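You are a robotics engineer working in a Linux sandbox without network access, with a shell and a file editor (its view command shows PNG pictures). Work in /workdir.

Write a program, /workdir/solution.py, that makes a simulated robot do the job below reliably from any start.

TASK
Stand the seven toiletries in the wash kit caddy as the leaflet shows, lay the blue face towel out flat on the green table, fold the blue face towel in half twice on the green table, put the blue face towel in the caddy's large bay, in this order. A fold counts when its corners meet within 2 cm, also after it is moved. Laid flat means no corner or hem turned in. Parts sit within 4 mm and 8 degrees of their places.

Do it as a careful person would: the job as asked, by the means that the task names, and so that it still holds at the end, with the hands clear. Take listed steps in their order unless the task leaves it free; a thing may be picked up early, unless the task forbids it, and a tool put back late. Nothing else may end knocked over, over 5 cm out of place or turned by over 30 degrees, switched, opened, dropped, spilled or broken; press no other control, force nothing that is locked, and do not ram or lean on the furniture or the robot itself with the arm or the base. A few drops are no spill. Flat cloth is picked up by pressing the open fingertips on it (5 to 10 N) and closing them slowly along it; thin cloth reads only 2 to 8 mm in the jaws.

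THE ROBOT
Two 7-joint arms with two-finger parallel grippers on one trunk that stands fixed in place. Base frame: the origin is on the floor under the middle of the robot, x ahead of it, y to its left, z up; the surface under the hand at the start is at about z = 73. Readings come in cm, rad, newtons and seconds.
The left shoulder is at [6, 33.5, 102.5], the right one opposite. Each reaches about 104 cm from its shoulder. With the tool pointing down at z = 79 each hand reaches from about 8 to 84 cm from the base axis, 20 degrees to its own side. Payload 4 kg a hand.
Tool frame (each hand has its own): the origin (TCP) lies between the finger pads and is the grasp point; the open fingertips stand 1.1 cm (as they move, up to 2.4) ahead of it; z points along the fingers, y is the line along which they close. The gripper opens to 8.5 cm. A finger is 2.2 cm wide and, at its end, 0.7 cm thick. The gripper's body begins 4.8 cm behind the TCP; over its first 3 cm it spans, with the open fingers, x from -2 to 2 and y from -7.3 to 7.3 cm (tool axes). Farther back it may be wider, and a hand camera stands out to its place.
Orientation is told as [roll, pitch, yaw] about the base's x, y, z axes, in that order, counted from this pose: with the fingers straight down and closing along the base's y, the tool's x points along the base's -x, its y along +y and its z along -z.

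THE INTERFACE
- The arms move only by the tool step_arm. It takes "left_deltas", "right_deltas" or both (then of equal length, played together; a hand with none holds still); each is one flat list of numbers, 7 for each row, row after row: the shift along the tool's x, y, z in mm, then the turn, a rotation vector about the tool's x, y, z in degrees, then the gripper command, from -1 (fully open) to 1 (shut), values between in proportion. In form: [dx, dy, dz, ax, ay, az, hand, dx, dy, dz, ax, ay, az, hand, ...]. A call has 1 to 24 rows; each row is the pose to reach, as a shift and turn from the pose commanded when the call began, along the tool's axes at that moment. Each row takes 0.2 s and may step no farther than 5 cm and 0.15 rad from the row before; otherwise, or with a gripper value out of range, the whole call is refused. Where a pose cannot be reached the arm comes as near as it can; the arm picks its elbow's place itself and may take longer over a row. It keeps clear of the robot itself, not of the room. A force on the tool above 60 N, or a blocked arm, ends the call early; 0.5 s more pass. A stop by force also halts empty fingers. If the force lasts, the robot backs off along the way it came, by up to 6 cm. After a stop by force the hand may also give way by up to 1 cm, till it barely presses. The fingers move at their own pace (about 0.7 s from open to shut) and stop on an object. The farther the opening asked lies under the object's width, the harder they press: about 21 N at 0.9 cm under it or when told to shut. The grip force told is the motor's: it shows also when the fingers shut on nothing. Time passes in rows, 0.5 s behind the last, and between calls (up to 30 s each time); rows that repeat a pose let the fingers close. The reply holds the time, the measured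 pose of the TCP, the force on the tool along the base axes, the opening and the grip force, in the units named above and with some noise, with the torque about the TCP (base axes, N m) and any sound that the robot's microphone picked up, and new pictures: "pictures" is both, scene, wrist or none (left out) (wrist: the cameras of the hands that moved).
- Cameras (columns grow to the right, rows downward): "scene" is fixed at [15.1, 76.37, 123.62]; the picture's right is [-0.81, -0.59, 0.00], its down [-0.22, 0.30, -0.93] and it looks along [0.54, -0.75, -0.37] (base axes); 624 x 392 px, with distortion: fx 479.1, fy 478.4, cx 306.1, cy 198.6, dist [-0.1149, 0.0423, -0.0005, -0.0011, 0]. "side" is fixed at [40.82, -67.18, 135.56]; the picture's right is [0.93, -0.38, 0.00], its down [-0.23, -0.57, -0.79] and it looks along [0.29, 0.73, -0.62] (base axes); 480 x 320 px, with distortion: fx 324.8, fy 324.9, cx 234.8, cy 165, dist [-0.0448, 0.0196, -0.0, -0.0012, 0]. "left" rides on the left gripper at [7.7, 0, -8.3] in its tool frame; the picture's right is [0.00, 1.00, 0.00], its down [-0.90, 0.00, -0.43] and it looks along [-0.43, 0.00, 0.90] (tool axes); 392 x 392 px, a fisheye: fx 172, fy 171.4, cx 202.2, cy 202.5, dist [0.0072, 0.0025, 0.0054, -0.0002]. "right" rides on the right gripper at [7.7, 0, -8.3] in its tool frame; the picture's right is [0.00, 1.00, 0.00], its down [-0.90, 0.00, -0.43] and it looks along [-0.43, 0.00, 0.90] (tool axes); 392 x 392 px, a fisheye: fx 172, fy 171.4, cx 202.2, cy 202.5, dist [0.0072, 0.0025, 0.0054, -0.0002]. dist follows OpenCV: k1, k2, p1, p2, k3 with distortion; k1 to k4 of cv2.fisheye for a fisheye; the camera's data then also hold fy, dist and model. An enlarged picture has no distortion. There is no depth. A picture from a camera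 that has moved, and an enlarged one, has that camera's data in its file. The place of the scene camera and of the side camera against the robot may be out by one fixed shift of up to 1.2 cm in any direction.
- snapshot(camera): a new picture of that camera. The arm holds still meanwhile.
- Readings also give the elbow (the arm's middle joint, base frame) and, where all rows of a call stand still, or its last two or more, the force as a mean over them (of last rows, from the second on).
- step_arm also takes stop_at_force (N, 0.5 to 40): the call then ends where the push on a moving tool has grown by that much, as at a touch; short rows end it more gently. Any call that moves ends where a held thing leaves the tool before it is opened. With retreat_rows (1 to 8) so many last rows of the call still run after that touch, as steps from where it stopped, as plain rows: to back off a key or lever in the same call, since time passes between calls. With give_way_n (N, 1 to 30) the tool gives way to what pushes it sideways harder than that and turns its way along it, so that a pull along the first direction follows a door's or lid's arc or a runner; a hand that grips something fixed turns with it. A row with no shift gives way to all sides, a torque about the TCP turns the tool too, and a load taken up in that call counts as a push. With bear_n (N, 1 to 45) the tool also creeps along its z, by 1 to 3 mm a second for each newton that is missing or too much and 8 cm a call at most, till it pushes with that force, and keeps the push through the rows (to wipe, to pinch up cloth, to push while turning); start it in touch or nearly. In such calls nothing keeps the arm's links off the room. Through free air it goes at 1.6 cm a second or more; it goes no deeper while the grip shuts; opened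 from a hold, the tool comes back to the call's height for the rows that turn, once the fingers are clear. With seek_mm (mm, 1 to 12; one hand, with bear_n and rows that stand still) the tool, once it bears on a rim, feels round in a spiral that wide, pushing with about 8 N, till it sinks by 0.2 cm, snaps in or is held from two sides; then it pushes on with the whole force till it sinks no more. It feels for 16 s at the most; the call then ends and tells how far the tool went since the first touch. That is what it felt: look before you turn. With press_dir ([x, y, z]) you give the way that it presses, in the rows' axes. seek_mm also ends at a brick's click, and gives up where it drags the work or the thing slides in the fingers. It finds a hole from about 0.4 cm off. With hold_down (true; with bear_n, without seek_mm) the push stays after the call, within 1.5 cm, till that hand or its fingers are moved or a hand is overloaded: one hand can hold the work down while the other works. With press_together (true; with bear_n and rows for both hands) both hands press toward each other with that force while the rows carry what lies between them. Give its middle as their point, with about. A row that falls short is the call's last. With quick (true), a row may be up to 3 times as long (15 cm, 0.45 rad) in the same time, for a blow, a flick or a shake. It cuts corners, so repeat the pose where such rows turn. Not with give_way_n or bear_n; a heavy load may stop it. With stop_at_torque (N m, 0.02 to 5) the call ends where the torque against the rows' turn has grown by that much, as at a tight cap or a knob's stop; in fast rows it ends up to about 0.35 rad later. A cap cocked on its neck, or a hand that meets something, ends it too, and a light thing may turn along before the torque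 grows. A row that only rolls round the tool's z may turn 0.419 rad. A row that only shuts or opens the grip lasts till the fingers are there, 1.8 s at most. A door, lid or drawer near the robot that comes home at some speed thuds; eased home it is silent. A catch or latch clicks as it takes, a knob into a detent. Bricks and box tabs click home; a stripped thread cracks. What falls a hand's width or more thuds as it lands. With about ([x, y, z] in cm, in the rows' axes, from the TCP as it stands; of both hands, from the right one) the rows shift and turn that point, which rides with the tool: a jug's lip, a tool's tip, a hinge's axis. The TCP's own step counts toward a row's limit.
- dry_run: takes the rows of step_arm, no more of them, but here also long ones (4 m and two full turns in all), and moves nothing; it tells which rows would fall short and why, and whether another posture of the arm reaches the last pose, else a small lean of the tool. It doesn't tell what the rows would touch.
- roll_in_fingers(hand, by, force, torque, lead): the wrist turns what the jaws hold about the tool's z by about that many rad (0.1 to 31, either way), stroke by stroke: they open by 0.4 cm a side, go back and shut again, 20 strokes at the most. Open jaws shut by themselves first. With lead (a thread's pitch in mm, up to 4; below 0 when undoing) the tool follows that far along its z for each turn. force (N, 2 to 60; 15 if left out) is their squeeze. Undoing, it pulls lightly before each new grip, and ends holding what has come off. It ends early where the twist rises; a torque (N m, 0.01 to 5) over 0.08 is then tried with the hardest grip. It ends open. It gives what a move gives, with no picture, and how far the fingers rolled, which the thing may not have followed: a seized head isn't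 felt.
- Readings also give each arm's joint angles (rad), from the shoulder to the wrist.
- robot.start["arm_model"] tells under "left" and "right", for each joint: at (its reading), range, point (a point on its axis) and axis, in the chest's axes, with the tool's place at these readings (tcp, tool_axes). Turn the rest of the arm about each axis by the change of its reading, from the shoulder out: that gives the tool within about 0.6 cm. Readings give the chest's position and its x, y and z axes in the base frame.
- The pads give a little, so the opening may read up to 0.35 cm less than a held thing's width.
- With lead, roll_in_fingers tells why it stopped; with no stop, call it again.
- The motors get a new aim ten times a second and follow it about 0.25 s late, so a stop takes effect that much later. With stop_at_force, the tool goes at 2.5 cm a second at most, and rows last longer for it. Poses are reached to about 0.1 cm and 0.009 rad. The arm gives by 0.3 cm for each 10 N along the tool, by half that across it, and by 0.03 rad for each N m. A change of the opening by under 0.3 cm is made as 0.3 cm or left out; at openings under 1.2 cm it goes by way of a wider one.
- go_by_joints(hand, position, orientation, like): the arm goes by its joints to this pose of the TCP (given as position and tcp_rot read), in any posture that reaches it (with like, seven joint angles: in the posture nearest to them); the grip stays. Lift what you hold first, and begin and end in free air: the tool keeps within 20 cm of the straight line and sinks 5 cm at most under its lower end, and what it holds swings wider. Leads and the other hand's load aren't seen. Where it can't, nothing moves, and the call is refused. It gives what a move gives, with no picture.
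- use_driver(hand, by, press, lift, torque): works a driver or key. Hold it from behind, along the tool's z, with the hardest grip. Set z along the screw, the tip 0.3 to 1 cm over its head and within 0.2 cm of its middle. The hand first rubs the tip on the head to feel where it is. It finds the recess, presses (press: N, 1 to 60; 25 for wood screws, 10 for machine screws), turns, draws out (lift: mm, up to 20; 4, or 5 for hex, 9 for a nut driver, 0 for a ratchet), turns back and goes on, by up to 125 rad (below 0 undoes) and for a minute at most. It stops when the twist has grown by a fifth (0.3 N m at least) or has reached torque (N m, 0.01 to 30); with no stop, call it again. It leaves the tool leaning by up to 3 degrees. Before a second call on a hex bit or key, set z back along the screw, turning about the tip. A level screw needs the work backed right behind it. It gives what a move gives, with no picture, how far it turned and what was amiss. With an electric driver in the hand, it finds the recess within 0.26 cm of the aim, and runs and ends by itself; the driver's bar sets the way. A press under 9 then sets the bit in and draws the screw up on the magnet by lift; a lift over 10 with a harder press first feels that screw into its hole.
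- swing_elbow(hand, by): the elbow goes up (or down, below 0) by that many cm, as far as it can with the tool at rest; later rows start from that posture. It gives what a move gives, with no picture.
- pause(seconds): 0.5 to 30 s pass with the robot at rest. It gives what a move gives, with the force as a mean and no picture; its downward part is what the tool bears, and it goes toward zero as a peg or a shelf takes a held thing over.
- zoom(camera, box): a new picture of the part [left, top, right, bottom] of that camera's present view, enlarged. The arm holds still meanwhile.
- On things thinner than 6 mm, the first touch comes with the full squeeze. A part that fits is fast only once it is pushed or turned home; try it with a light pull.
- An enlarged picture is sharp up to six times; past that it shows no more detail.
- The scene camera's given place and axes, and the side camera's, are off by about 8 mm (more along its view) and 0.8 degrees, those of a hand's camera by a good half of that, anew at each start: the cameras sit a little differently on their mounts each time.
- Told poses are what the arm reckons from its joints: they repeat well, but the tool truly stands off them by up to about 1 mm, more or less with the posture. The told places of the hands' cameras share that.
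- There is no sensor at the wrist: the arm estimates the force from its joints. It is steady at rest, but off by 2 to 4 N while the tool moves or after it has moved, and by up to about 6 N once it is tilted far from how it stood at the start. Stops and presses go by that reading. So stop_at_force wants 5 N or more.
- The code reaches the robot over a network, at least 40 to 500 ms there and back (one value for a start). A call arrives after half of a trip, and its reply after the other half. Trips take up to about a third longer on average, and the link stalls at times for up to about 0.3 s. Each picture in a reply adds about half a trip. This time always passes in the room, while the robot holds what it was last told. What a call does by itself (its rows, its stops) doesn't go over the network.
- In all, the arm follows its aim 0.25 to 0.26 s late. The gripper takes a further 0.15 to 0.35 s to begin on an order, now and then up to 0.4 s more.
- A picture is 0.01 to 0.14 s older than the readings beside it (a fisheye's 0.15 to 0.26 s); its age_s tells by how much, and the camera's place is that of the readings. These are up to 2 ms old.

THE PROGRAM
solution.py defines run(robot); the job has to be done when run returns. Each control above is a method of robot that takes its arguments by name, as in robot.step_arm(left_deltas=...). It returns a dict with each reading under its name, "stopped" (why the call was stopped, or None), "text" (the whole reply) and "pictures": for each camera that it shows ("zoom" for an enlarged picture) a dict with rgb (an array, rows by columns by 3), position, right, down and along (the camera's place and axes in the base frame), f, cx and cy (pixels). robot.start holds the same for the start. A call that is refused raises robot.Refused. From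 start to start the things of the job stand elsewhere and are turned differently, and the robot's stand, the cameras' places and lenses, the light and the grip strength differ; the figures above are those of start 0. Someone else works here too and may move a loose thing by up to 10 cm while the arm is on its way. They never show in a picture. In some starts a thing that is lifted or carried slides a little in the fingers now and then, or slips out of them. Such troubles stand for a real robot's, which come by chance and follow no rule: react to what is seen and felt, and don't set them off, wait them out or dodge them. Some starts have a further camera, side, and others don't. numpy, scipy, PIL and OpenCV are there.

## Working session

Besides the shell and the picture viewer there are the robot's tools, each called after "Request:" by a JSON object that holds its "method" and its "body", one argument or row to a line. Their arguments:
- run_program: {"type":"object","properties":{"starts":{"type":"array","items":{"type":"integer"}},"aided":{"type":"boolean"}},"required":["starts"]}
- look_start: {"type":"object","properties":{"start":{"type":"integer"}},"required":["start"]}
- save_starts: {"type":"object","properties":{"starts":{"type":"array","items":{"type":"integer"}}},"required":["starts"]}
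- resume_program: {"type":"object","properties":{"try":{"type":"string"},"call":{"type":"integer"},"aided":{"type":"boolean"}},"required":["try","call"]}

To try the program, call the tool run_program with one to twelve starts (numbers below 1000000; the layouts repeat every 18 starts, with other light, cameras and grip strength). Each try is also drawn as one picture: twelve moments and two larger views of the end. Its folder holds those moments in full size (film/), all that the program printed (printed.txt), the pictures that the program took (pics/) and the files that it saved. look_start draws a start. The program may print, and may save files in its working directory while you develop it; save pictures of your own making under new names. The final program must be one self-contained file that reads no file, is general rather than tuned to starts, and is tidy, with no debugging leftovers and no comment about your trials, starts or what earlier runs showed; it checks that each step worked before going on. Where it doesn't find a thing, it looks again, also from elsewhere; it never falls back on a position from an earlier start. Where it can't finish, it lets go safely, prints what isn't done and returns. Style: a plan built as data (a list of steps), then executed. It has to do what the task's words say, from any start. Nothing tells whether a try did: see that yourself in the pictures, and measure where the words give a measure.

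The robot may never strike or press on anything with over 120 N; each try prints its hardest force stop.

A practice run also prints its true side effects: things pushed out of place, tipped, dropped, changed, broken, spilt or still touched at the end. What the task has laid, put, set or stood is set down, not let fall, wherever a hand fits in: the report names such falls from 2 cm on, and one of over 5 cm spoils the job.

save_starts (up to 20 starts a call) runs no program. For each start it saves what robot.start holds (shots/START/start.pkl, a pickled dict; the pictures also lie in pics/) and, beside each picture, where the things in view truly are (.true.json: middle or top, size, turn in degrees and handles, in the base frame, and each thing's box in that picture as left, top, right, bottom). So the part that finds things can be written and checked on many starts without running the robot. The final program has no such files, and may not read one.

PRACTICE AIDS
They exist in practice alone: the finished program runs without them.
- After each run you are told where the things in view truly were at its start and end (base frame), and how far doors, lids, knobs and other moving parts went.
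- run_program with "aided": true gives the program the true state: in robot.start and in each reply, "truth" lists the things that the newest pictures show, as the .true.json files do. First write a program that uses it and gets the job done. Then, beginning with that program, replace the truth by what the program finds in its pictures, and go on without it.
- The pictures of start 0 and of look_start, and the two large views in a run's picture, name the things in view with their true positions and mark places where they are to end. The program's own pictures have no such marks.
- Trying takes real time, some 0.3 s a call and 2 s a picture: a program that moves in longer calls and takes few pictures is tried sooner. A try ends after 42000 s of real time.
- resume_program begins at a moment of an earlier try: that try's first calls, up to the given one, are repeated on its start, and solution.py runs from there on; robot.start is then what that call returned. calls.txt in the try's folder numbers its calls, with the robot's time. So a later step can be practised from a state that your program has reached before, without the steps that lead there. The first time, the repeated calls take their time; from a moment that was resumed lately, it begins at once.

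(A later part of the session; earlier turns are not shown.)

Request:
{"method": "run_program", "body": {
  "starts": [108,115,123,109,110,112,113,116,118,122],
  "aided": true
}}

```text
start 108: the program ran to its end; ended at 465 s after 260 calls; force stops 0; side effects: none; picture: runs/009_start108/film.png
truly, at the start (base frame, cm): wash kit caddy middle [68.3, -17.0, 74.2], turned -90.0 degrees; shampoo bottle middle [42.0, -16.0, 77.4], turned -10.0 degrees; cologne bottle middle [73.1, -32.0, 77.4], turned 170.0 degrees; mouthwash bottle middle [41.9, -29.4, 76.9], turned -152.0 degrees; lotion bottle middle [61.0, -31.9, 77.0], turned 88.0 degrees; soap box middle [48.8, -13.9, 76.6], turned -121.0 degrees; toothpaste box middle [50.9, -31.6, 78.2], turned -32.0 degrees; talc box middle [51.5, 11.9, 76.8], turned 148.0 degrees; blue face towel middle [67.7, 12.7, 74.7], its own corners [[66.6, 15.3, 73.3], [58.6, 10.3, 76.1], [74.8, 0.6, 73.3], [75.7, 25.5, 73.6]], 44% lying open; green table top [74.7, 32.0, 73.0], turned -90.0 degrees; caddy's large bay top [73.1, -17.0, 73.4], turned -90.0 degrees; price block middle [46.2, 30.0, 75.0], turned -90.0 degrees; orange plug middle [49.6, -42.2, 73.5], turned 0.0 degrees; green plug middle [45.2, -42.1, 73.6], turned 0.0 degrees; red plug middle [54.2, -42.2, 73.5], turned 0.0 degrees; yellow t-shirt middle [61.9, 53.0, 75.2], its own corners (two of the hem, then the upper outer ends) [[56.9, 50.6, 73.3], [62.3, 53.6, 73.2], [65.1, 46.8, 73.1], [57.5, 64.5, 73.1]], the middle of its top edge [66.4, 56.5, 73.2], 22% lying open
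truly, at the end (base frame, cm): wash kit caddy middle [68.3, -17.0, 74.2], turned -90.0 degrees; shampoo bottle middle [61.4, -10.4, 77.8], turned 28.0 degrees; cologne bottle middle [61.4, -15.0, 77.8], turned 172.0 degrees; mouthwash bottle middle [61.4, -19.4, 77.3], turned 180.0 degrees; lotion bottle middle [61.5, -23.9, 77.4], turned 90.0 degrees; soap box middle [56.1, -11.4, 77.0], turned -90.0 degrees; toothpaste box middle [56.1, -17.7, 78.6], turned 90.0 degrees; talc box middle [56.2, -23.1, 77.2], turned -90.0 degrees; blue face towel middle [67.7, 12.7, 74.7], its own corners [[66.6, 15.3, 73.3], [58.6, 10.3, 76.1], [74.8, 0.6, 73.3], [75.7, 25.5, 73.6]], 44% lying open; green table top [74.7, 32.0, 73.0], turned -90.0 degrees; caddy's large bay top [73.1, -17.0, 73.4], turned -90.0 degrees; wash kit leaflet middle [94.3, -13.4, 86.3], turned -92.0 degrees; red plug middle [54.2, -42.2, 73.5], turned 0.0 degrees; orange plug middle [49.6, -42.2, 73.5], turned 0.0 degrees; green plug middle [45.2, -42.1, 73.6], turned 0.0 degrees; price block middle [46.2, 30.0, 75.0], turned -90.0 degrees
7 []

start 115: the program ran to its end; ended at 178 s after 107 calls; force stops 0; side effects: none; picture: runs/009_start115/film.png
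truly, at the start (base frame, cm): wash kit caddy middle [53.3, -22.0, 74.2], turned -90.0 degrees; shampoo bottle middle [49.2, -36.3, 77.4], turned -49.0 degrees; cologne bottle middle [32.7, -12.3, 77.4], turned 33.0 degrees; mouthwash bottle middle [27.9, -31.3, 76.9], turned 169.0 degrees; lotion bottle middle [35.5, -37.4, 77.0], turned -63.0 degrees; soap box middle [34.1, -29.9, 76.6], turned -82.0 degrees; toothpaste box middle [33.5, -18.9, 78.2], turned 113.0 degrees; talc box middle [33.1, 7.1, 76.8], turned 122.0 degrees; blue face towel middle [45.9, 9.2, 74.7], its own corners [[44.8, 10.5, 73.4], [36.7, 3.6, 75.1], [54.8, -1.8, 73.3], [52.9, 23.4, 73.5]], 44% lying open; green table top [59.7, 27.0, 73.0], turned -90.0 degrees; caddy's large bay top [58.1, -22.0, 73.4], turned -90.0 degrees; red plug middle [39.2, -47.2, 73.5], turned 0.0 degrees; price block middle [31.2, 25.0, 75.0], turned -90.0 degrees; orange plug middle [34.6, -47.2, 73.5], turned 0.0 degrees; green plug middle [30.2, -47.1, 73.6], turned 0.0 degrees; blue plug middle [43.7, -58.6, 73.6], turned 0.0 degrees
truly, at the end (base frame, cm): wash kit caddy middle [53.3, -21.9, 74.2], turned -90.0 degrees; shampoo bottle middle [46.1, -16.3, 76.7], turned 3.0 degrees; cologne bottle middle [32.7, -12.3, 77.4], turned 33.0 degrees; mouthwash bottle middle [27.9, -31.3, 76.9], turned 169.0 degrees; lotion bottle middle [35.5, -37.4, 77.0], turned -63.0 degrees; soap box middle [34.1, -29.9, 76.6], turned -82.0 degrees; toothpaste box middle [33.5, -18.9, 78.2], turned 113.0 degrees; talc box middle [33.1, 7.1, 76.8], turned 122.0 degrees; blue face towel middle [45.9, 9.2, 74.7], its own corners [[44.8, 10.5, 73.4], [36.7, 3.6, 75.1], [54.8, -1.8, 73.3], [52.9, 23.4, 73.5]], 44% lying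 open; green table top [59.7, 27.0, 73.0], turned -90.0 degrees; caddy's large bay top [58.1, -22.0, 73.4], turned -90.0 degrees; yellow t-shirt middle [46.9, 48.0, 75.2], its own corners (two of the hem, then the upper outer ends) [[41.9, 45.7, 73.3], [47.3, 48.6, 73.2], [50.1, 41.8, 73.1], [42.5, 59.5, 73.1]], the middle of its top edge [51.4, 51.5, 73.2], 22% lying open; red plug middle [39.2, -47.2, 73.5], turned 0.0 degrees; green plug middle [30.2, -47.1, 73.6], turned 0.0 degrees; wash kit leaflet middle [80.5, -19.0, 86.3], turned -89.0 degrees; price block middle [31.2, 25.0, 75.0], turned -90.0 degrees
              ~~~~~~~~~~~~~^^^^^^^^^^^^
  File "solution.py", line 557, in own
    return (np.asarray(points)[..., :2] - self.place[:2]) @ turned([0, 0, self.place[2]])[:2, :2]
            ~~~~~~~~~~~~~~~~~~^^^^^^^^^
IndexError: too many indices for array: array is 0-dimensional, but 1 were indexed

start 123: the program ran to its end; ended at 458 s after 261 calls; force stops 0; side effects: none; picture: runs/009_start123/film.png
truly, at the start (base frame, cm): wash kit caddy middle [63.6, -19.8, 74.2], turned -90.0 degrees; shampoo bottle middle [44.2, -37.2, 77.4], turned 152.0 degrees; cologne bottle middle [53.1, -33.8, 77.4], turned -17.0 degrees; mouthwash bottle middle [58.9, -34.1, 76.9], turned -23.0 degrees; lotion bottle middle [69.9, -34.0, 77.0], turned -171.0 degrees; soap box middle [44.1, -8.4, 76.6], turned -68.0 degrees; toothpaste box middle [43.3, 5.6, 78.2], turned 28.0 degrees; talc box middle [43.9, -0.5, 76.8], turned 169.0 degrees; blue face towel middle [60.7, 12.1, 74.8], its own corners [[59.9, 13.9, 73.3], [51.7, 7.4, 75.4], [69.7, 1.1, 73.3], [66.8, 26.3, 73.6]], 44% lying open; green table top [69.7, 27.0, 73.0], turned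 -90.0 degrees; caddy's large bay top [68.4, -19.8, 73.4], turned -90.0 degrees; price block middle [41.2, 25.0, 75.0], turned -90.0 degrees; red plug middle [49.2, -47.2, 73.5], turned 0.0 degrees; orange plug middle [44.6, -47.2, 73.5], turned 0.0 degrees; green plug middle [40.2, -47.1, 73.6], turned 0.0 degrees
truly, at the end (base frame, cm): wash kit caddy middle [63.6, -19.8, 74.2], turned -90.0 degrees; shampoo bottle middle [56.7, -13.3, 77.8], turned 170.0 degrees; cologne bottle middle [56.7, -17.8, 77.8], turned -74.0 degrees; mouthwash bottle middle [56.8, -22.3, 77.3], turned -20.0 degrees; lotion bottle middle [56.8, -26.7, 77.4], turned -168.0 degrees; soap box middle [51.5, -14.3, 77.0], turned -90.0 degrees; toothpaste box middle [51.5, -20.5, 78.6], turned 91.0 degrees; talc box middle [51.5, -26.0, 77.2], turned 90.0 degrees; blue face towel middle [60.7, 12.1, 74.8], its own corners [[59.9, 13.9, 73.3], [51.7, 7.4, 75.4], [69.7, 1.1, 73.3], [66.8, 26.3, 73.6]], 44% lying open; green table top [69.7, 27.0, 73.0], turned -90.0 degrees; caddy's large bay top [68.4, -19.8, 73.4], turned -90.0 degrees; wash kit leaflet middle [91.1, -13.1, 86.3], turned -90.0 degrees; red plug middle [49.2, -47.2, 73.5], turned 0.0 degrees; yellow t-shirt middle [56.9, 48.0, 75.2], its own corners (two of the hem, then the upper outer ends) [[51.9, 45.6, 73.3], [57.3, 48.6, 73.2], [60.1, 41.8, 73.1], [52.5, 59.5, 73.1]], the middle of its top edge [61.4, 51.5, 73.2], 22% lying open; orange plug middle [44.6, -47.2, 73.5], turned 0.0 degrees; green plug middle [40.2, -47.1, 73.6], turned 0.0 degrees
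7 []

start 109: the program ran to its end; ended at 383 s after 272 calls; force stops 0; side effects: none; picture: runs/009_start109/film.png
truly, at the start (base frame, cm): wash kit caddy middle [58.5, -25.0, 74.2], turned -88.0 degrees; shampoo bottle middle [43.1, -8.9, 77.4], turned 22.0 degrees; cologne bottle middle [40.9, -37.6, 77.4], turned -180.0 degrees; mouthwash bottle middle [32.7, -29.9, 76.9], turned 74.0 degrees; lotion bottle middle [62.6, -39.0, 77.0], turned -101.0 degrees; soap box middle [36.2, -21.7, 76.6], turned 105.0 degrees; toothpaste box middle [39.1, -33.3, 78.2], turned 0.0 degrees; talc box middle [36.3, -10.1, 76.8], turned 173.0 degrees; blue face towel middle [56.9, 11.9, 74.8], its own corners [[56.1, 13.5, 73.3], [47.5, 7.4, 75.3], [64.4, 0.3, 73.3], [64.8, 24.4, 73.5]], 41% lying open; green table top [64.7, 27.0, 73.0], turned -90.0 degrees; caddy's large bay top [63.3, -24.8, 73.4], turned -88.0 degrees; price block middle [36.2, 25.0, 75.0], turned -90.0 degrees; red plug middle [44.2, -47.2, 73.5], turned 0.0 degrees; orange plug middle [39.6, -47.2, 73.5], turned 0.0 degrees; green plug middle [35.2, -47.1, 73.6], turned 0.0 degrees; yellow t-shirt middle [51.9, 48.0, 75.2], its own corners (two of the hem, then the upper outer ends) [[46.9, 45.7, 73.3], [52.3, 48.6, 73.2], [55.1, 41.8, 73.1], [47.5, 59.5, 73.1]], the middle of its top edge [56.4, 51.5, 73.2], 22% lying open
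truly, at the end (base frame, cm): wash kit caddy middle [58.5, -25.2, 74.2], turned -88.0 degrees; shampoo bottle middle [51.4, -18.8, 77.8], turned 71.0 degrees; cologne bottle middle [51.5, -23.3, 77.8], turned 177.0 degrees; mouthwash bottle middle [51.6, -27.8, 77.3], turned 59.0 degrees; lotion bottle middle [51.9, -32.2, 77.4], turned -97.0 degrees; soap box middle [46.2, -20.0, 77.0], turned 92.0 degrees; toothpaste box middle [39.1, -33.3, 78.2], turned 0.0 degrees; talc box middle [46.6, -31.6, 77.2], turned -88.0 degrees; blue face towel middle [56.9, 11.9, 74.8], its own corners [[56.1, 13.5, 73.3], [47.5, 7.4, 75.3], [64.4, 0.3, 73.3], [64.8, 24.4, 73.5]], 41% lying open; green table top [64.7, 27.0, 73.0], turned -90.0 degrees; caddy's large bay top [63.3, -25.0, 73.4], turned -88.0 degrees; red plug middle [44.2, -47.2, 73.5], turned 0.0 degrees; orange plug middle [39.6, -47.2, 73.5], turned 0.0 degrees; green plug middle [35.2, -47.1, 73.6], turned 0.0 degrees; blue plug middle [48.7, -58.6, 73.6], turned 0.0 degrees; yellow t-shirt middle [51.9, 48.0, 75.2], its own corners (two of the hem, then the upper outer ends) [[46.9, 45.7, 73.3], [52.3, 48.6, 73.2], [55.1, 41.8, 73.1], [47.5, 59.5, 73.1]], the middle of its top edge [56.4, 51.5, 73.2], 22% lying open
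6 ['the toothpaste box has moved', 'the toothpaste box has moved']

start 110: the program ran to its end; ended at 349 s after 257 calls; force stops 0; side effects: none; picture: runs/009_start110/film.png
truly, at the start (base frame, cm): wash kit caddy middle [57.4, -16.0, 74.2], turned -89.0 degrees; shampoo bottle middle [40.8, -1.1, 77.4], turned 1.0 degrees; cologne bottle middle [39.0, -16.7, 77.4], turned 36.0 degrees; mouthwash bottle middle [64.3, -30.3, 76.9], turned -156.0 degrees; lotion bottle middle [37.6, -29.9, 77.0], turned -138.0 degrees; soap box middle [37.1, -9.7, 76.6], turned -42.0 degrees; toothpaste box middle [41.5, 5.9, 78.2], turned -48.0 degrees; talc box middle [37.5, -23.3, 76.8], turned 70.0 degrees; blue face towel middle [53.6, 15.2, 74.7], its own corners [[52.5, 16.9, 73.3], [43.3, 11.5, 75.1], [60.1, 2.4, 73.3], [63.2, 27.4, 73.5]], 44% lying open; green table top [64.7, 32.0, 73.0], turned -90.0 degrees; caddy's large bay top [62.2, -15.9, 73.4], turned -89.0 degrees; price block middle [36.2, 30.0, 75.0], turned -90.0 degrees; red plug middle [44.2, -42.2, 73.5], turned 0.0 degrees; orange plug middle [39.6, -42.2, 73.5], turned 0.0 degrees; green plug middle [35.2, -42.1, 73.6], turned 0.0 degrees; wash kit leaflet middle [84.8, -13.8, 86.3], turned -89.0 degrees
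truly, at the end (base frame, cm): wash kit caddy middle [57.4, -16.0, 74.2], turned -89.0 degrees; shampoo bottle middle [50.4, -9.5, 77.8], turned 4.0 degrees; cologne bottle middle [50.6, -14.1, 77.8], turned 17.0 degrees; mouthwash bottle middle [50.6, -18.5, 77.3], turned -153.0 degrees; lotion bottle middle [50.8, -22.9, 77.4], turned -135.0 degrees; soap box middle [45.2, -10.7, 77.0], turned 91.0 degrees; toothpaste box middle [45.4, -16.9, 78.6], turned -89.0 degrees; talc box middle [45.4, -22.3, 77.2], turned 92.0 degrees; blue face towel middle [53.6, 15.2, 74.7], its own corners [[52.5, 16.9, 73.3], [43.3, 11.5, 75.1], [60.1, 2.4, 73.3], [63.2, 27.4, 73.5]], 44% lying open; green table top [64.7, 32.0, 73.0], turned -90.0 degrees; caddy's large bay top [62.2, -15.9, 73.4], turned -89.0 degrees; yellow t-shirt middle [51.9, 53.0, 75.2], its own corners (two of the hem, then the upper outer ends) [[46.9, 50.7, 73.3], [52.3, 53.6, 73.2], [55.1, 46.8, 73.1], [47.5, 64.5, 73.1]], the middle of its top edge [56.4, 56.5, 73.2], 22% lying open; red plug middle [44.2, -42.2, 73.5], turned 0.0 degrees; wash kit leaflet middle [84.8, -13.8, 86.3], turned -89.0 degrees; orange plug middle [39.6, -42.2, 73.5], turned 0.0 degrees; price block middle [36.2, 30.0, 75.0], turned -90.0 degrees
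7 []

start 112: the program ran to its end; ended at 381 s after 268 calls; force stops 0; side effects: none; picture: runs/009_start112/film.png
truly, at the start (base frame, cm): wash kit caddy middle [63.4, -25.8, 74.2], turned -93.0 degrees; shampoo bottle middle [44.3, -26.0, 77.4], turned 79.0 degrees; cologne bottle middle [38.0, -29.1, 77.4], turned -10.0 degrees; mouthwash bottle middle [73.7, -42.8, 76.9], turned 171.0 degrees; lotion bottle middle [50.5, -39.9, 77.0], turned -23.0 degrees; soap box middle [41.3, -14.3, 76.6], turned -92.0 degrees; toothpaste box middle [41.9, -38.9, 78.2], turned -3.0 degrees; talc box middle [46.0, 1.6, 76.8], turned -122.0 degrees; blue face towel middle [59.4, 6.2, 74.7], its own corners [[58.2, 8.5, 73.3], [49.3, 1.5, 76.8], [62.3, -6.4, 73.3], [70.0, 17.3, 73.5]], 43% lying open; green table top [69.7, 22.0, 73.0], turned -90.0 degrees; caddy's large bay top [68.2, -26.1, 73.4], turned -93.0 degrees; price block middle [41.2, 20.0, 75.0], turned -90.0 degrees; red plug middle [49.2, -52.2, 73.5], turned 0.0 degrees; orange plug middle [44.6, -52.2, 73.5], turned 0.0 degrees; green plug middle [40.2, -52.1, 73.6], turned 0.0 degrees; blue plug middle [53.7, -63.6, 73.6], turned 0.0 degrees
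truly, at the end (base frame, cm): wash kit caddy middle [63.4, -25.8, 74.2], turned -93.0 degrees; shampoo bottle middle [56.8, -18.8, 77.8], turned 101.0 degrees; cologne bottle middle [56.6, -23.4, 77.8], turned -14.0 degrees; mouthwash bottle middle [56.4, -28.0, 77.3], turned 170.0 degrees; lotion bottle middle [56.2, -32.3, 77.4], turned -54.0 degrees; soap box middle [51.7, -19.6, 77.0], turned -93.0 degrees; toothpaste box middle [41.9, -38.9, 78.2], turned -3.0 degrees; talc box middle [46.0, 1.6, 76.8], turned -122.0 degrees; blue face towel middle [59.4, 6.2, 74.7], its own corners [[58.2, 8.5, 73.3], [49.3, 1.5, 76.8], [62.3, -6.4, 73.3], [70.0, 17.3, 73.5]], 43% lying open; green table top [69.7, 22.0, 73.0], turned -90.0 degrees; caddy's large bay top [68.2, -26.1, 73.4], turned -93.0 degrees; red plug middle [49.2, -52.2, 73.5], turned 0.0 degrees; orange plug middle [44.6, -52.2, 73.5], turned 0.0 degrees; green plug middle [40.2, -52.1, 73.6], turned 0.0 degrees; blue plug middle [53.7, -63.6, 73.6], turned 0.0 degrees; yellow t-shirt middle [56.9, 43.0, 75.2], its own corners (two of the hem, then the upper outer ends) [[51.9, 40.6, 73.3], [57.3, 43.6, 73.2], [60.1, 36.8, 73.1], [52.5, 54.5, 73.1]], the middle of its top edge [61.4, 46.5, 73.2], 22% lying open
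5 ['the talc box has moved', 'the talc box has moved', 'the toothpaste box has moved', 'the toothpaste box has moved']

start 113: the program ran to its end; ended at 375 s after 263 calls; force stops 0; side effects: none; picture: runs/009_start113/film.png
truly, at the start (base frame, cm): wash kit caddy middle [58.3, -27.0, 74.2], turned -90.0 degrees; shampoo bottle middle [36.6, -33.6, 77.4], turned -1.0 degrees; cologne bottle middle [44.3, -41.9, 77.4], turned 39.0 degrees; mouthwash bottle middle [67.0, -42.8, 76.9], turned 49.0 degrees; lotion bottle middle [37.2, -41.5, 77.0], turned -69.0 degrees; soap box middle [35.0, -5.3, 76.6], turned 148.0 degrees; toothpaste box middle [36.0, -16.1, 78.2], turned -170.0 degrees; talc box middle [50.7, -42.9, 76.8], turned 161.0 degrees; blue face towel middle [52.0, 4.5, 74.8], its own corners [[51.5, 6.2, 73.3], [43.2, 0.3, 75.7], [60.4, -6.6, 73.3], [57.8, 18.4, 73.5]], 43% lying open; green table top [64.7, 22.0, 73.0], turned -90.0 degrees; caddy's large bay top [63.1, -27.0, 73.4], turned -90.0 degrees; red plug middle [44.2, -52.2, 73.5], turned 0.0 degrees; orange plug middle [39.6, -52.2, 73.5], turned 0.0 degrees; price block middle [36.2, 20.0, 75.0], turned -90.0 degrees; green plug middle [35.2, -52.1, 73.6], turned 0.0 degrees; blue plug middle [48.7, -63.6, 73.6], turned 0.0 degrees
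truly, at the end (base frame, cm): wash kit caddy middle [58.3, -27.0, 74.2], turned -90.0 degrees; shampoo bottle middle [51.4, -20.3, 77.8], turned 1.0 degrees; cologne bottle middle [51.3, -24.8, 77.8], turned -4.0 degrees; mouthwash bottle middle [51.4, -29.4, 77.3], turned 50.0 degrees; lotion bottle middle [51.4, -33.8, 77.4], turned -67.0 degrees; soap box middle [46.2, -21.4, 77.0], turned -90.0 degrees; toothpaste box middle [36.0, -16.1, 78.2], turned -170.0 degrees; talc box middle [46.3, -33.1, 77.2], turned -90.0 degrees; blue face towel middle [52.0, 4.5, 74.8], its own corners [[51.5, 6.2, 73.3], [43.2, 0.3, 75.7], [60.4, -6.6, 73.3], [57.8, 18.4, 73.5]], 43% lying open; green table top [64.7, 22.0, 73.0], turned -90.0 degrees; caddy's large bay top [63.1, -27.0, 73.4], turned -90.0 degrees; red plug middle [44.2, -52.2, 73.5], turned 0.0 degrees; orange plug middle [39.6, -52.2, 73.5], turned 0.0 degrees; green plug middle [35.2, -52.1, 73.6], turned 0.0 degrees; yellow t-shirt middle [51.9, 43.0, 75.2], its own corners (two of the hem, then the upper outer ends) [[46.9, 40.7, 73.3], [52.3, 43.6, 73.2], [55.1, 36.8, 73.1], [47.5, 54.5, 73.1]], the middle of its top edge [56.4, 46.5, 73.2], 22% lying open; blue plug middle [48.7, -63.6, 73.6], turned 0.0 degrees
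6 ['the toothpaste box has moved', 'the toothpaste box has moved']

start 116: the program ran to its end; ended at 361 s after 262 calls; force stops 0; side effects: none; picture: runs/009_start116/film.png
truly, at the start (base frame, cm): wash kit caddy middle [59.0, -26.5, 74.2], turned -93.0 degrees; shampoo bottle middle [33.8, -31.2, 77.4], turned -143.0 degrees; cologne bottle middle [43.6, -41.6, 77.4], turned -38.0 degrees; mouthwash bottle middle [39.4, -19.7, 76.9], turned 1.0 degrees; lotion bottle middle [50.6, -42.6, 77.0], turned 1.0 degrees; soap box middle [38.1, -9.8, 76.6], turned 73.0 degrees; toothpaste box middle [33.8, -24.3, 78.2], turned -179.0 degrees; talc box middle [40.1, -35.9, 76.8], turned 21.0 degrees; blue face towel middle [50.4, 1.6, 74.7], its own corners [[49.8, 4.4, 73.4], [40.3, -5.2, 75.8], [52.6, -10.2, 73.3], [60.4, 12.4, 73.3]], 41% lying open; green table top [64.7, 22.0, 73.0], turned -90.0 degrees; caddy's large bay top [63.8, -26.7, 73.4], turned -93.0 degrees; price block middle [36.2, 20.0, 75.0], turned -90.0 degrees; red plug middle [44.2, -52.2, 73.5], turned 0.0 degrees; orange plug middle [39.6, -52.2, 73.5], turned 0.0 degrees; green plug middle [35.2, -52.1, 73.6], turned 0.0 degrees; wash kit leaflet middle [86.2, -20.6, 86.3], turned -90.0 degrees
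truly, at the end (base frame, cm): wash kit caddy middle [59.0, -26.5, 74.2], turned -93.0 degrees; shampoo bottle middle [52.3, -19.6, 77.8], turned -145.0 degrees; cologne bottle middle [52.2, -23.9, 77.8], turned -77.0 degrees; mouthwash bottle middle [51.9, -28.5, 77.3], turned 0.0 degrees; lotion bottle middle [51.7, -32.9, 77.4], turned -1.0 degrees; soap box middle [47.2, -20.3, 77.0], turned 87.0 degrees; toothpaste box middle [33.8, -24.3, 78.2], turned -179.0 degrees; talc box middle [46.5, -31.9, 77.2], turned 87.0 degrees; blue face towel middle [50.4, 1.6, 74.7], its own corners [[49.8, 4.4, 73.4], [40.3, -5.2, 75.8], [52.6, -10.2, 73.3], [60.4, 12.4, 73.3]], 41% lying open; green table top [64.7, 22.0, 73.0], turned -90.0 degrees; caddy's large bay top [63.8, -26.7, 73.4], turned -93.0 degrees; red plug middle [44.2, -52.2, 73.5], turned 0.0 degrees; orange plug middle [39.6, -52.2, 73.5], turned 0.0 degrees; green plug middle [35.2, -52.1, 73.6], turned 0.0 degrees; yellow t-shirt middle [51.9, 43.0, 75.2], its own corners (two of the hem, then the upper outer ends) [[46.9, 40.7, 73.3], [52.3, 43.6, 73.2], [55.1, 36.8, 73.1], [47.5, 54.5, 73.1]], the middle of its top edge [56.4, 46.5, 73.2], 22% lying open; blue plug middle [48.7, -63.6, 73.6], turned 0.0 degrees
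6 ['the toothpaste box has moved', 'the toothpaste box has moved']

start 118: the program ran to its end; ended at 389 s after 258 calls; force stops 0; side effects: none; picture: runs/009_start118/film.png
truly, at the start (base frame, cm): wash kit caddy middle [53.5, -16.2, 74.2], turned -91.0 degrees; shampoo bottle middle [55.6, -30.0, 77.4], turned 26.0 degrees; cologne bottle middle [40.2, -31.0, 77.4], turned 104.0 degrees; mouthwash bottle middle [32.1, -28.6, 76.9], turned -29.0 degrees; lotion bottle middle [61.9, -32.8, 77.0], turned -137.0 degrees; soap box middle [33.7, -3.9, 76.6], turned -170.0 degrees; toothpaste box middle [34.2, -14.1, 78.2], turned 72.0 degrees; talc box middle [49.3, -31.2, 76.8], turned -128.0 degrees; blue face towel middle [46.7, 16.0, 74.8], its own corners [[46.6, 18.9, 73.3], [35.7, 9.8, 75.3], [48.3, 3.9, 73.3], [57.1, 25.3, 73.3]], 41% lying open; green table top [59.7, 32.0, 73.0], turned -90.0 degrees; caddy's large bay top [58.3, -16.3, 73.4], turned -91.0 degrees; price block middle [31.2, 30.0, 75.0], turned -90.0 degrees; red plug middle [39.2, -42.2, 73.5], turned 0.0 degrees; orange plug middle [34.6, -42.2, 73.5], turned 0.0 degrees; green plug middle [30.2, -42.1, 73.6], turned 0.0 degrees; blue plug middle [43.7, -53.6, 73.6], turned 0.0 degrees
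truly, at the end (base frame, cm): wash kit caddy middle [53.5, -16.2, 74.2], turned -91.0 degrees; shampoo bottle middle [46.7, -9.6, 77.8], turned -62.0 degrees; cologne bottle middle [46.6, -14.1, 77.8], turned 68.0 degrees; mouthwash bottle middle [46.6, -18.5, 77.3], turned -27.0 degrees; lotion bottle middle [46.6, -23.0, 77.4], turned -136.0 degrees; soap box middle [41.4, -10.5, 77.0], turned -91.0 degrees; toothpaste box middle [34.2, -14.1, 78.2], turned 72.0 degrees; talc box middle [41.3, -22.1, 77.2], turned -90.0 degrees; blue face towel middle [46.7, 16.0, 74.8], its own corners [[46.6, 18.9, 73.3], [35.7, 9.8, 75.3], [48.3, 3.9, 73.3], [57.1, 25.3, 73.3]], 41% lying open; green table top [59.7, 32.0, 73.0], turned -90.0 degrees; caddy's large bay top [58.3, -16.3, 73.4], turned -91.0 degrees; yellow t-shirt middle [46.9, 53.0, 75.2], its own corners (two of the hem, then the upper outer ends) [[41.9, 50.7, 73.3], [47.3, 53.6, 73.2], [50.1, 46.8, 73.1], [42.5, 64.5, 73.1]], the middle of its top edge [51.4, 56.5, 73.2], 22% lying open; red plug middle [39.2, -42.2, 73.5], turned 0.0 degrees; orange plug middle [34.6, -42.2, 73.5], turned 0.0 degrees; wash kit leaflet middle [80.1, -13.9, 86.3], turned -88.0 degrees; green plug middle [30.2, -42.1, 73.6], turned 0.0 degrees
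6 ['the toothpaste box has moved', 'the toothpaste box has moved']

start 122: the program ran to its end; ended at 343 s after 251 calls; force stops 0; side effects: none; picture: runs/009_start122/film.png
truly, at the start (base frame, cm): wash kit caddy middle [62.3, -31.4, 74.2], turned -84.0 degrees; shampoo bottle middle [63.0, -46.4, 77.4], turned -129.0 degrees; cologne bottle middle [37.8, -42.1, 77.4], turned -38.0 degrees; mouthwash bottle middle [54.7, -46.4, 76.9], turned -90.0 degrees; lotion bottle middle [47.2, -48.5, 77.0], turned -78.0 degrees; soap box middle [43.2, -40.9, 76.6], turned -88.0 degrees; toothpaste box middle [42.2, -26.6, 78.2], turned -71.0 degrees; talc box middle [43.3, -14.2, 76.8], turned -74.0 degrees; blue face towel middle [61.1, 1.4, 74.8], its own corners [[60.8, 4.1, 73.3], [50.4, -5.6, 75.0], [62.6, -10.8, 73.3], [71.9, 11.3, 73.3]], 42% lying open; green table top [69.7, 17.0, 73.0], turned -90.0 degrees; caddy's large bay top [67.1, -30.9, 73.4], turned -84.0 degrees; price block middle [41.2, 15.0, 75.0], turned -90.0 degrees; red plug middle [49.2, -57.2, 73.5], turned 0.0 degrees; orange plug middle [44.6, -57.2, 73.5], turned 0.0 degrees; green plug middle [40.2, -57.1, 73.6], turned 0.0 degrees; blue plug middle [53.7, -68.5, 73.6], turned 0.0 degrees
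truly, at the end (base frame, cm): wash kit caddy middle [62.3, -31.4, 74.2], turned -84.0 degrees; shampoo bottle middle [54.8, -25.5, 77.8], turned -158.0 degrees; cologne bottle middle [55.2, -30.0, 77.8], turned 29.0 degrees; mouthwash bottle middle [55.7, -34.5, 77.3], turned -59.0 degrees; lotion bottle middle [56.2, -38.9, 77.4], turned -77.0 degrees; soap box middle [49.7, -27.2, 77.0], turned 96.0 degrees; toothpaste box middle [50.3, -33.3, 78.6], turned -84.0 degrees; talc box middle [50.8, -38.7, 77.2], turned -84.0 degrees; blue face towel middle [61.1, 1.4, 74.8], its own corners [[60.8, 4.1, 73.3], [50.4, -5.6, 75.0], [62.6, -10.8, 73.3], [71.9, 11.3, 73.3]], 42% lying open; green table top [69.7, 17.0, 73.0], turned -90.0 degrees; caddy's large bay top [67.1, -30.9, 73.4], turned -84.0 degrees; red dish middle [42.9, 72.0, 73.7], turned -90.0 degrees; red plug middle [49.2, -57.2, 73.5], turned 0.0 degrees; orange plug middle [44.6, -57.2, 73.5], turned 0.0 degrees; green plug middle [40.2, -57.1, 73.6], turned 0.0 degrees; yellow t-shirt middle [56.9, 38.0, 75.2], its own corners (two of the hem, then the upper outer ends) [[51.8, 35.7, 73.3], [57.3, 38.6, 73.2], [60.1, 31.8, 73.1], [52.5, 49.5, 73.1]], the middle of its top edge [61.4, 41.5, 73.2], 22% lying open
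7 []
```

```bash
cd /workdir; ls; ls dev; wc -l dev/*.py; nproc; free -g
```

```text
__pycache__
dev
pics
runs
shots
solution.py
start0
a.png
dbg.py
e1.py
e2.py
e3.py
e4.py
e5.py
err007.pkl
lg.sh
lib0.py
m0.png
m1.png
mk.sh
mm.py
mont.py
off.py
p1_core.py
p2_edges.py
p3_things.py
p4_toiletries.py
pk.py
summ.py
t1.py
t2.py
t3.py
t4.py
t5.py
t6.py
t7.py
t8.py
t9.py
   42 dev/dbg.py
   23 dev/e1.py
   56 dev/e2.py
   89 dev/e3.py
   30 dev/e4.py
   15 dev/e5.py
  145 dev/lib0.py
   19 dev/mm.py
   21 dev/mont.py
    6 dev/off.py
  365 dev/p1_core.py
   98 dev/p2_edges.py
  260 dev/p3_things.py
  363 dev/p4_toiletries.py
   18 dev/pk.py
   15 dev/summ.py
   23 dev/t1.py
   27 dev/t2.py
   26 dev/t3.py
   24 dev/t4.py
   13 dev/t5.py
   21 dev/t6.py
   13 dev/t7.py
   18 dev/t8.py
   32 dev/t9.py
 1762 total
2
               total        used        free      shared  buff/cache   available
Mem:               3           0           3           0           0           3
Swap:              0           0           0
```

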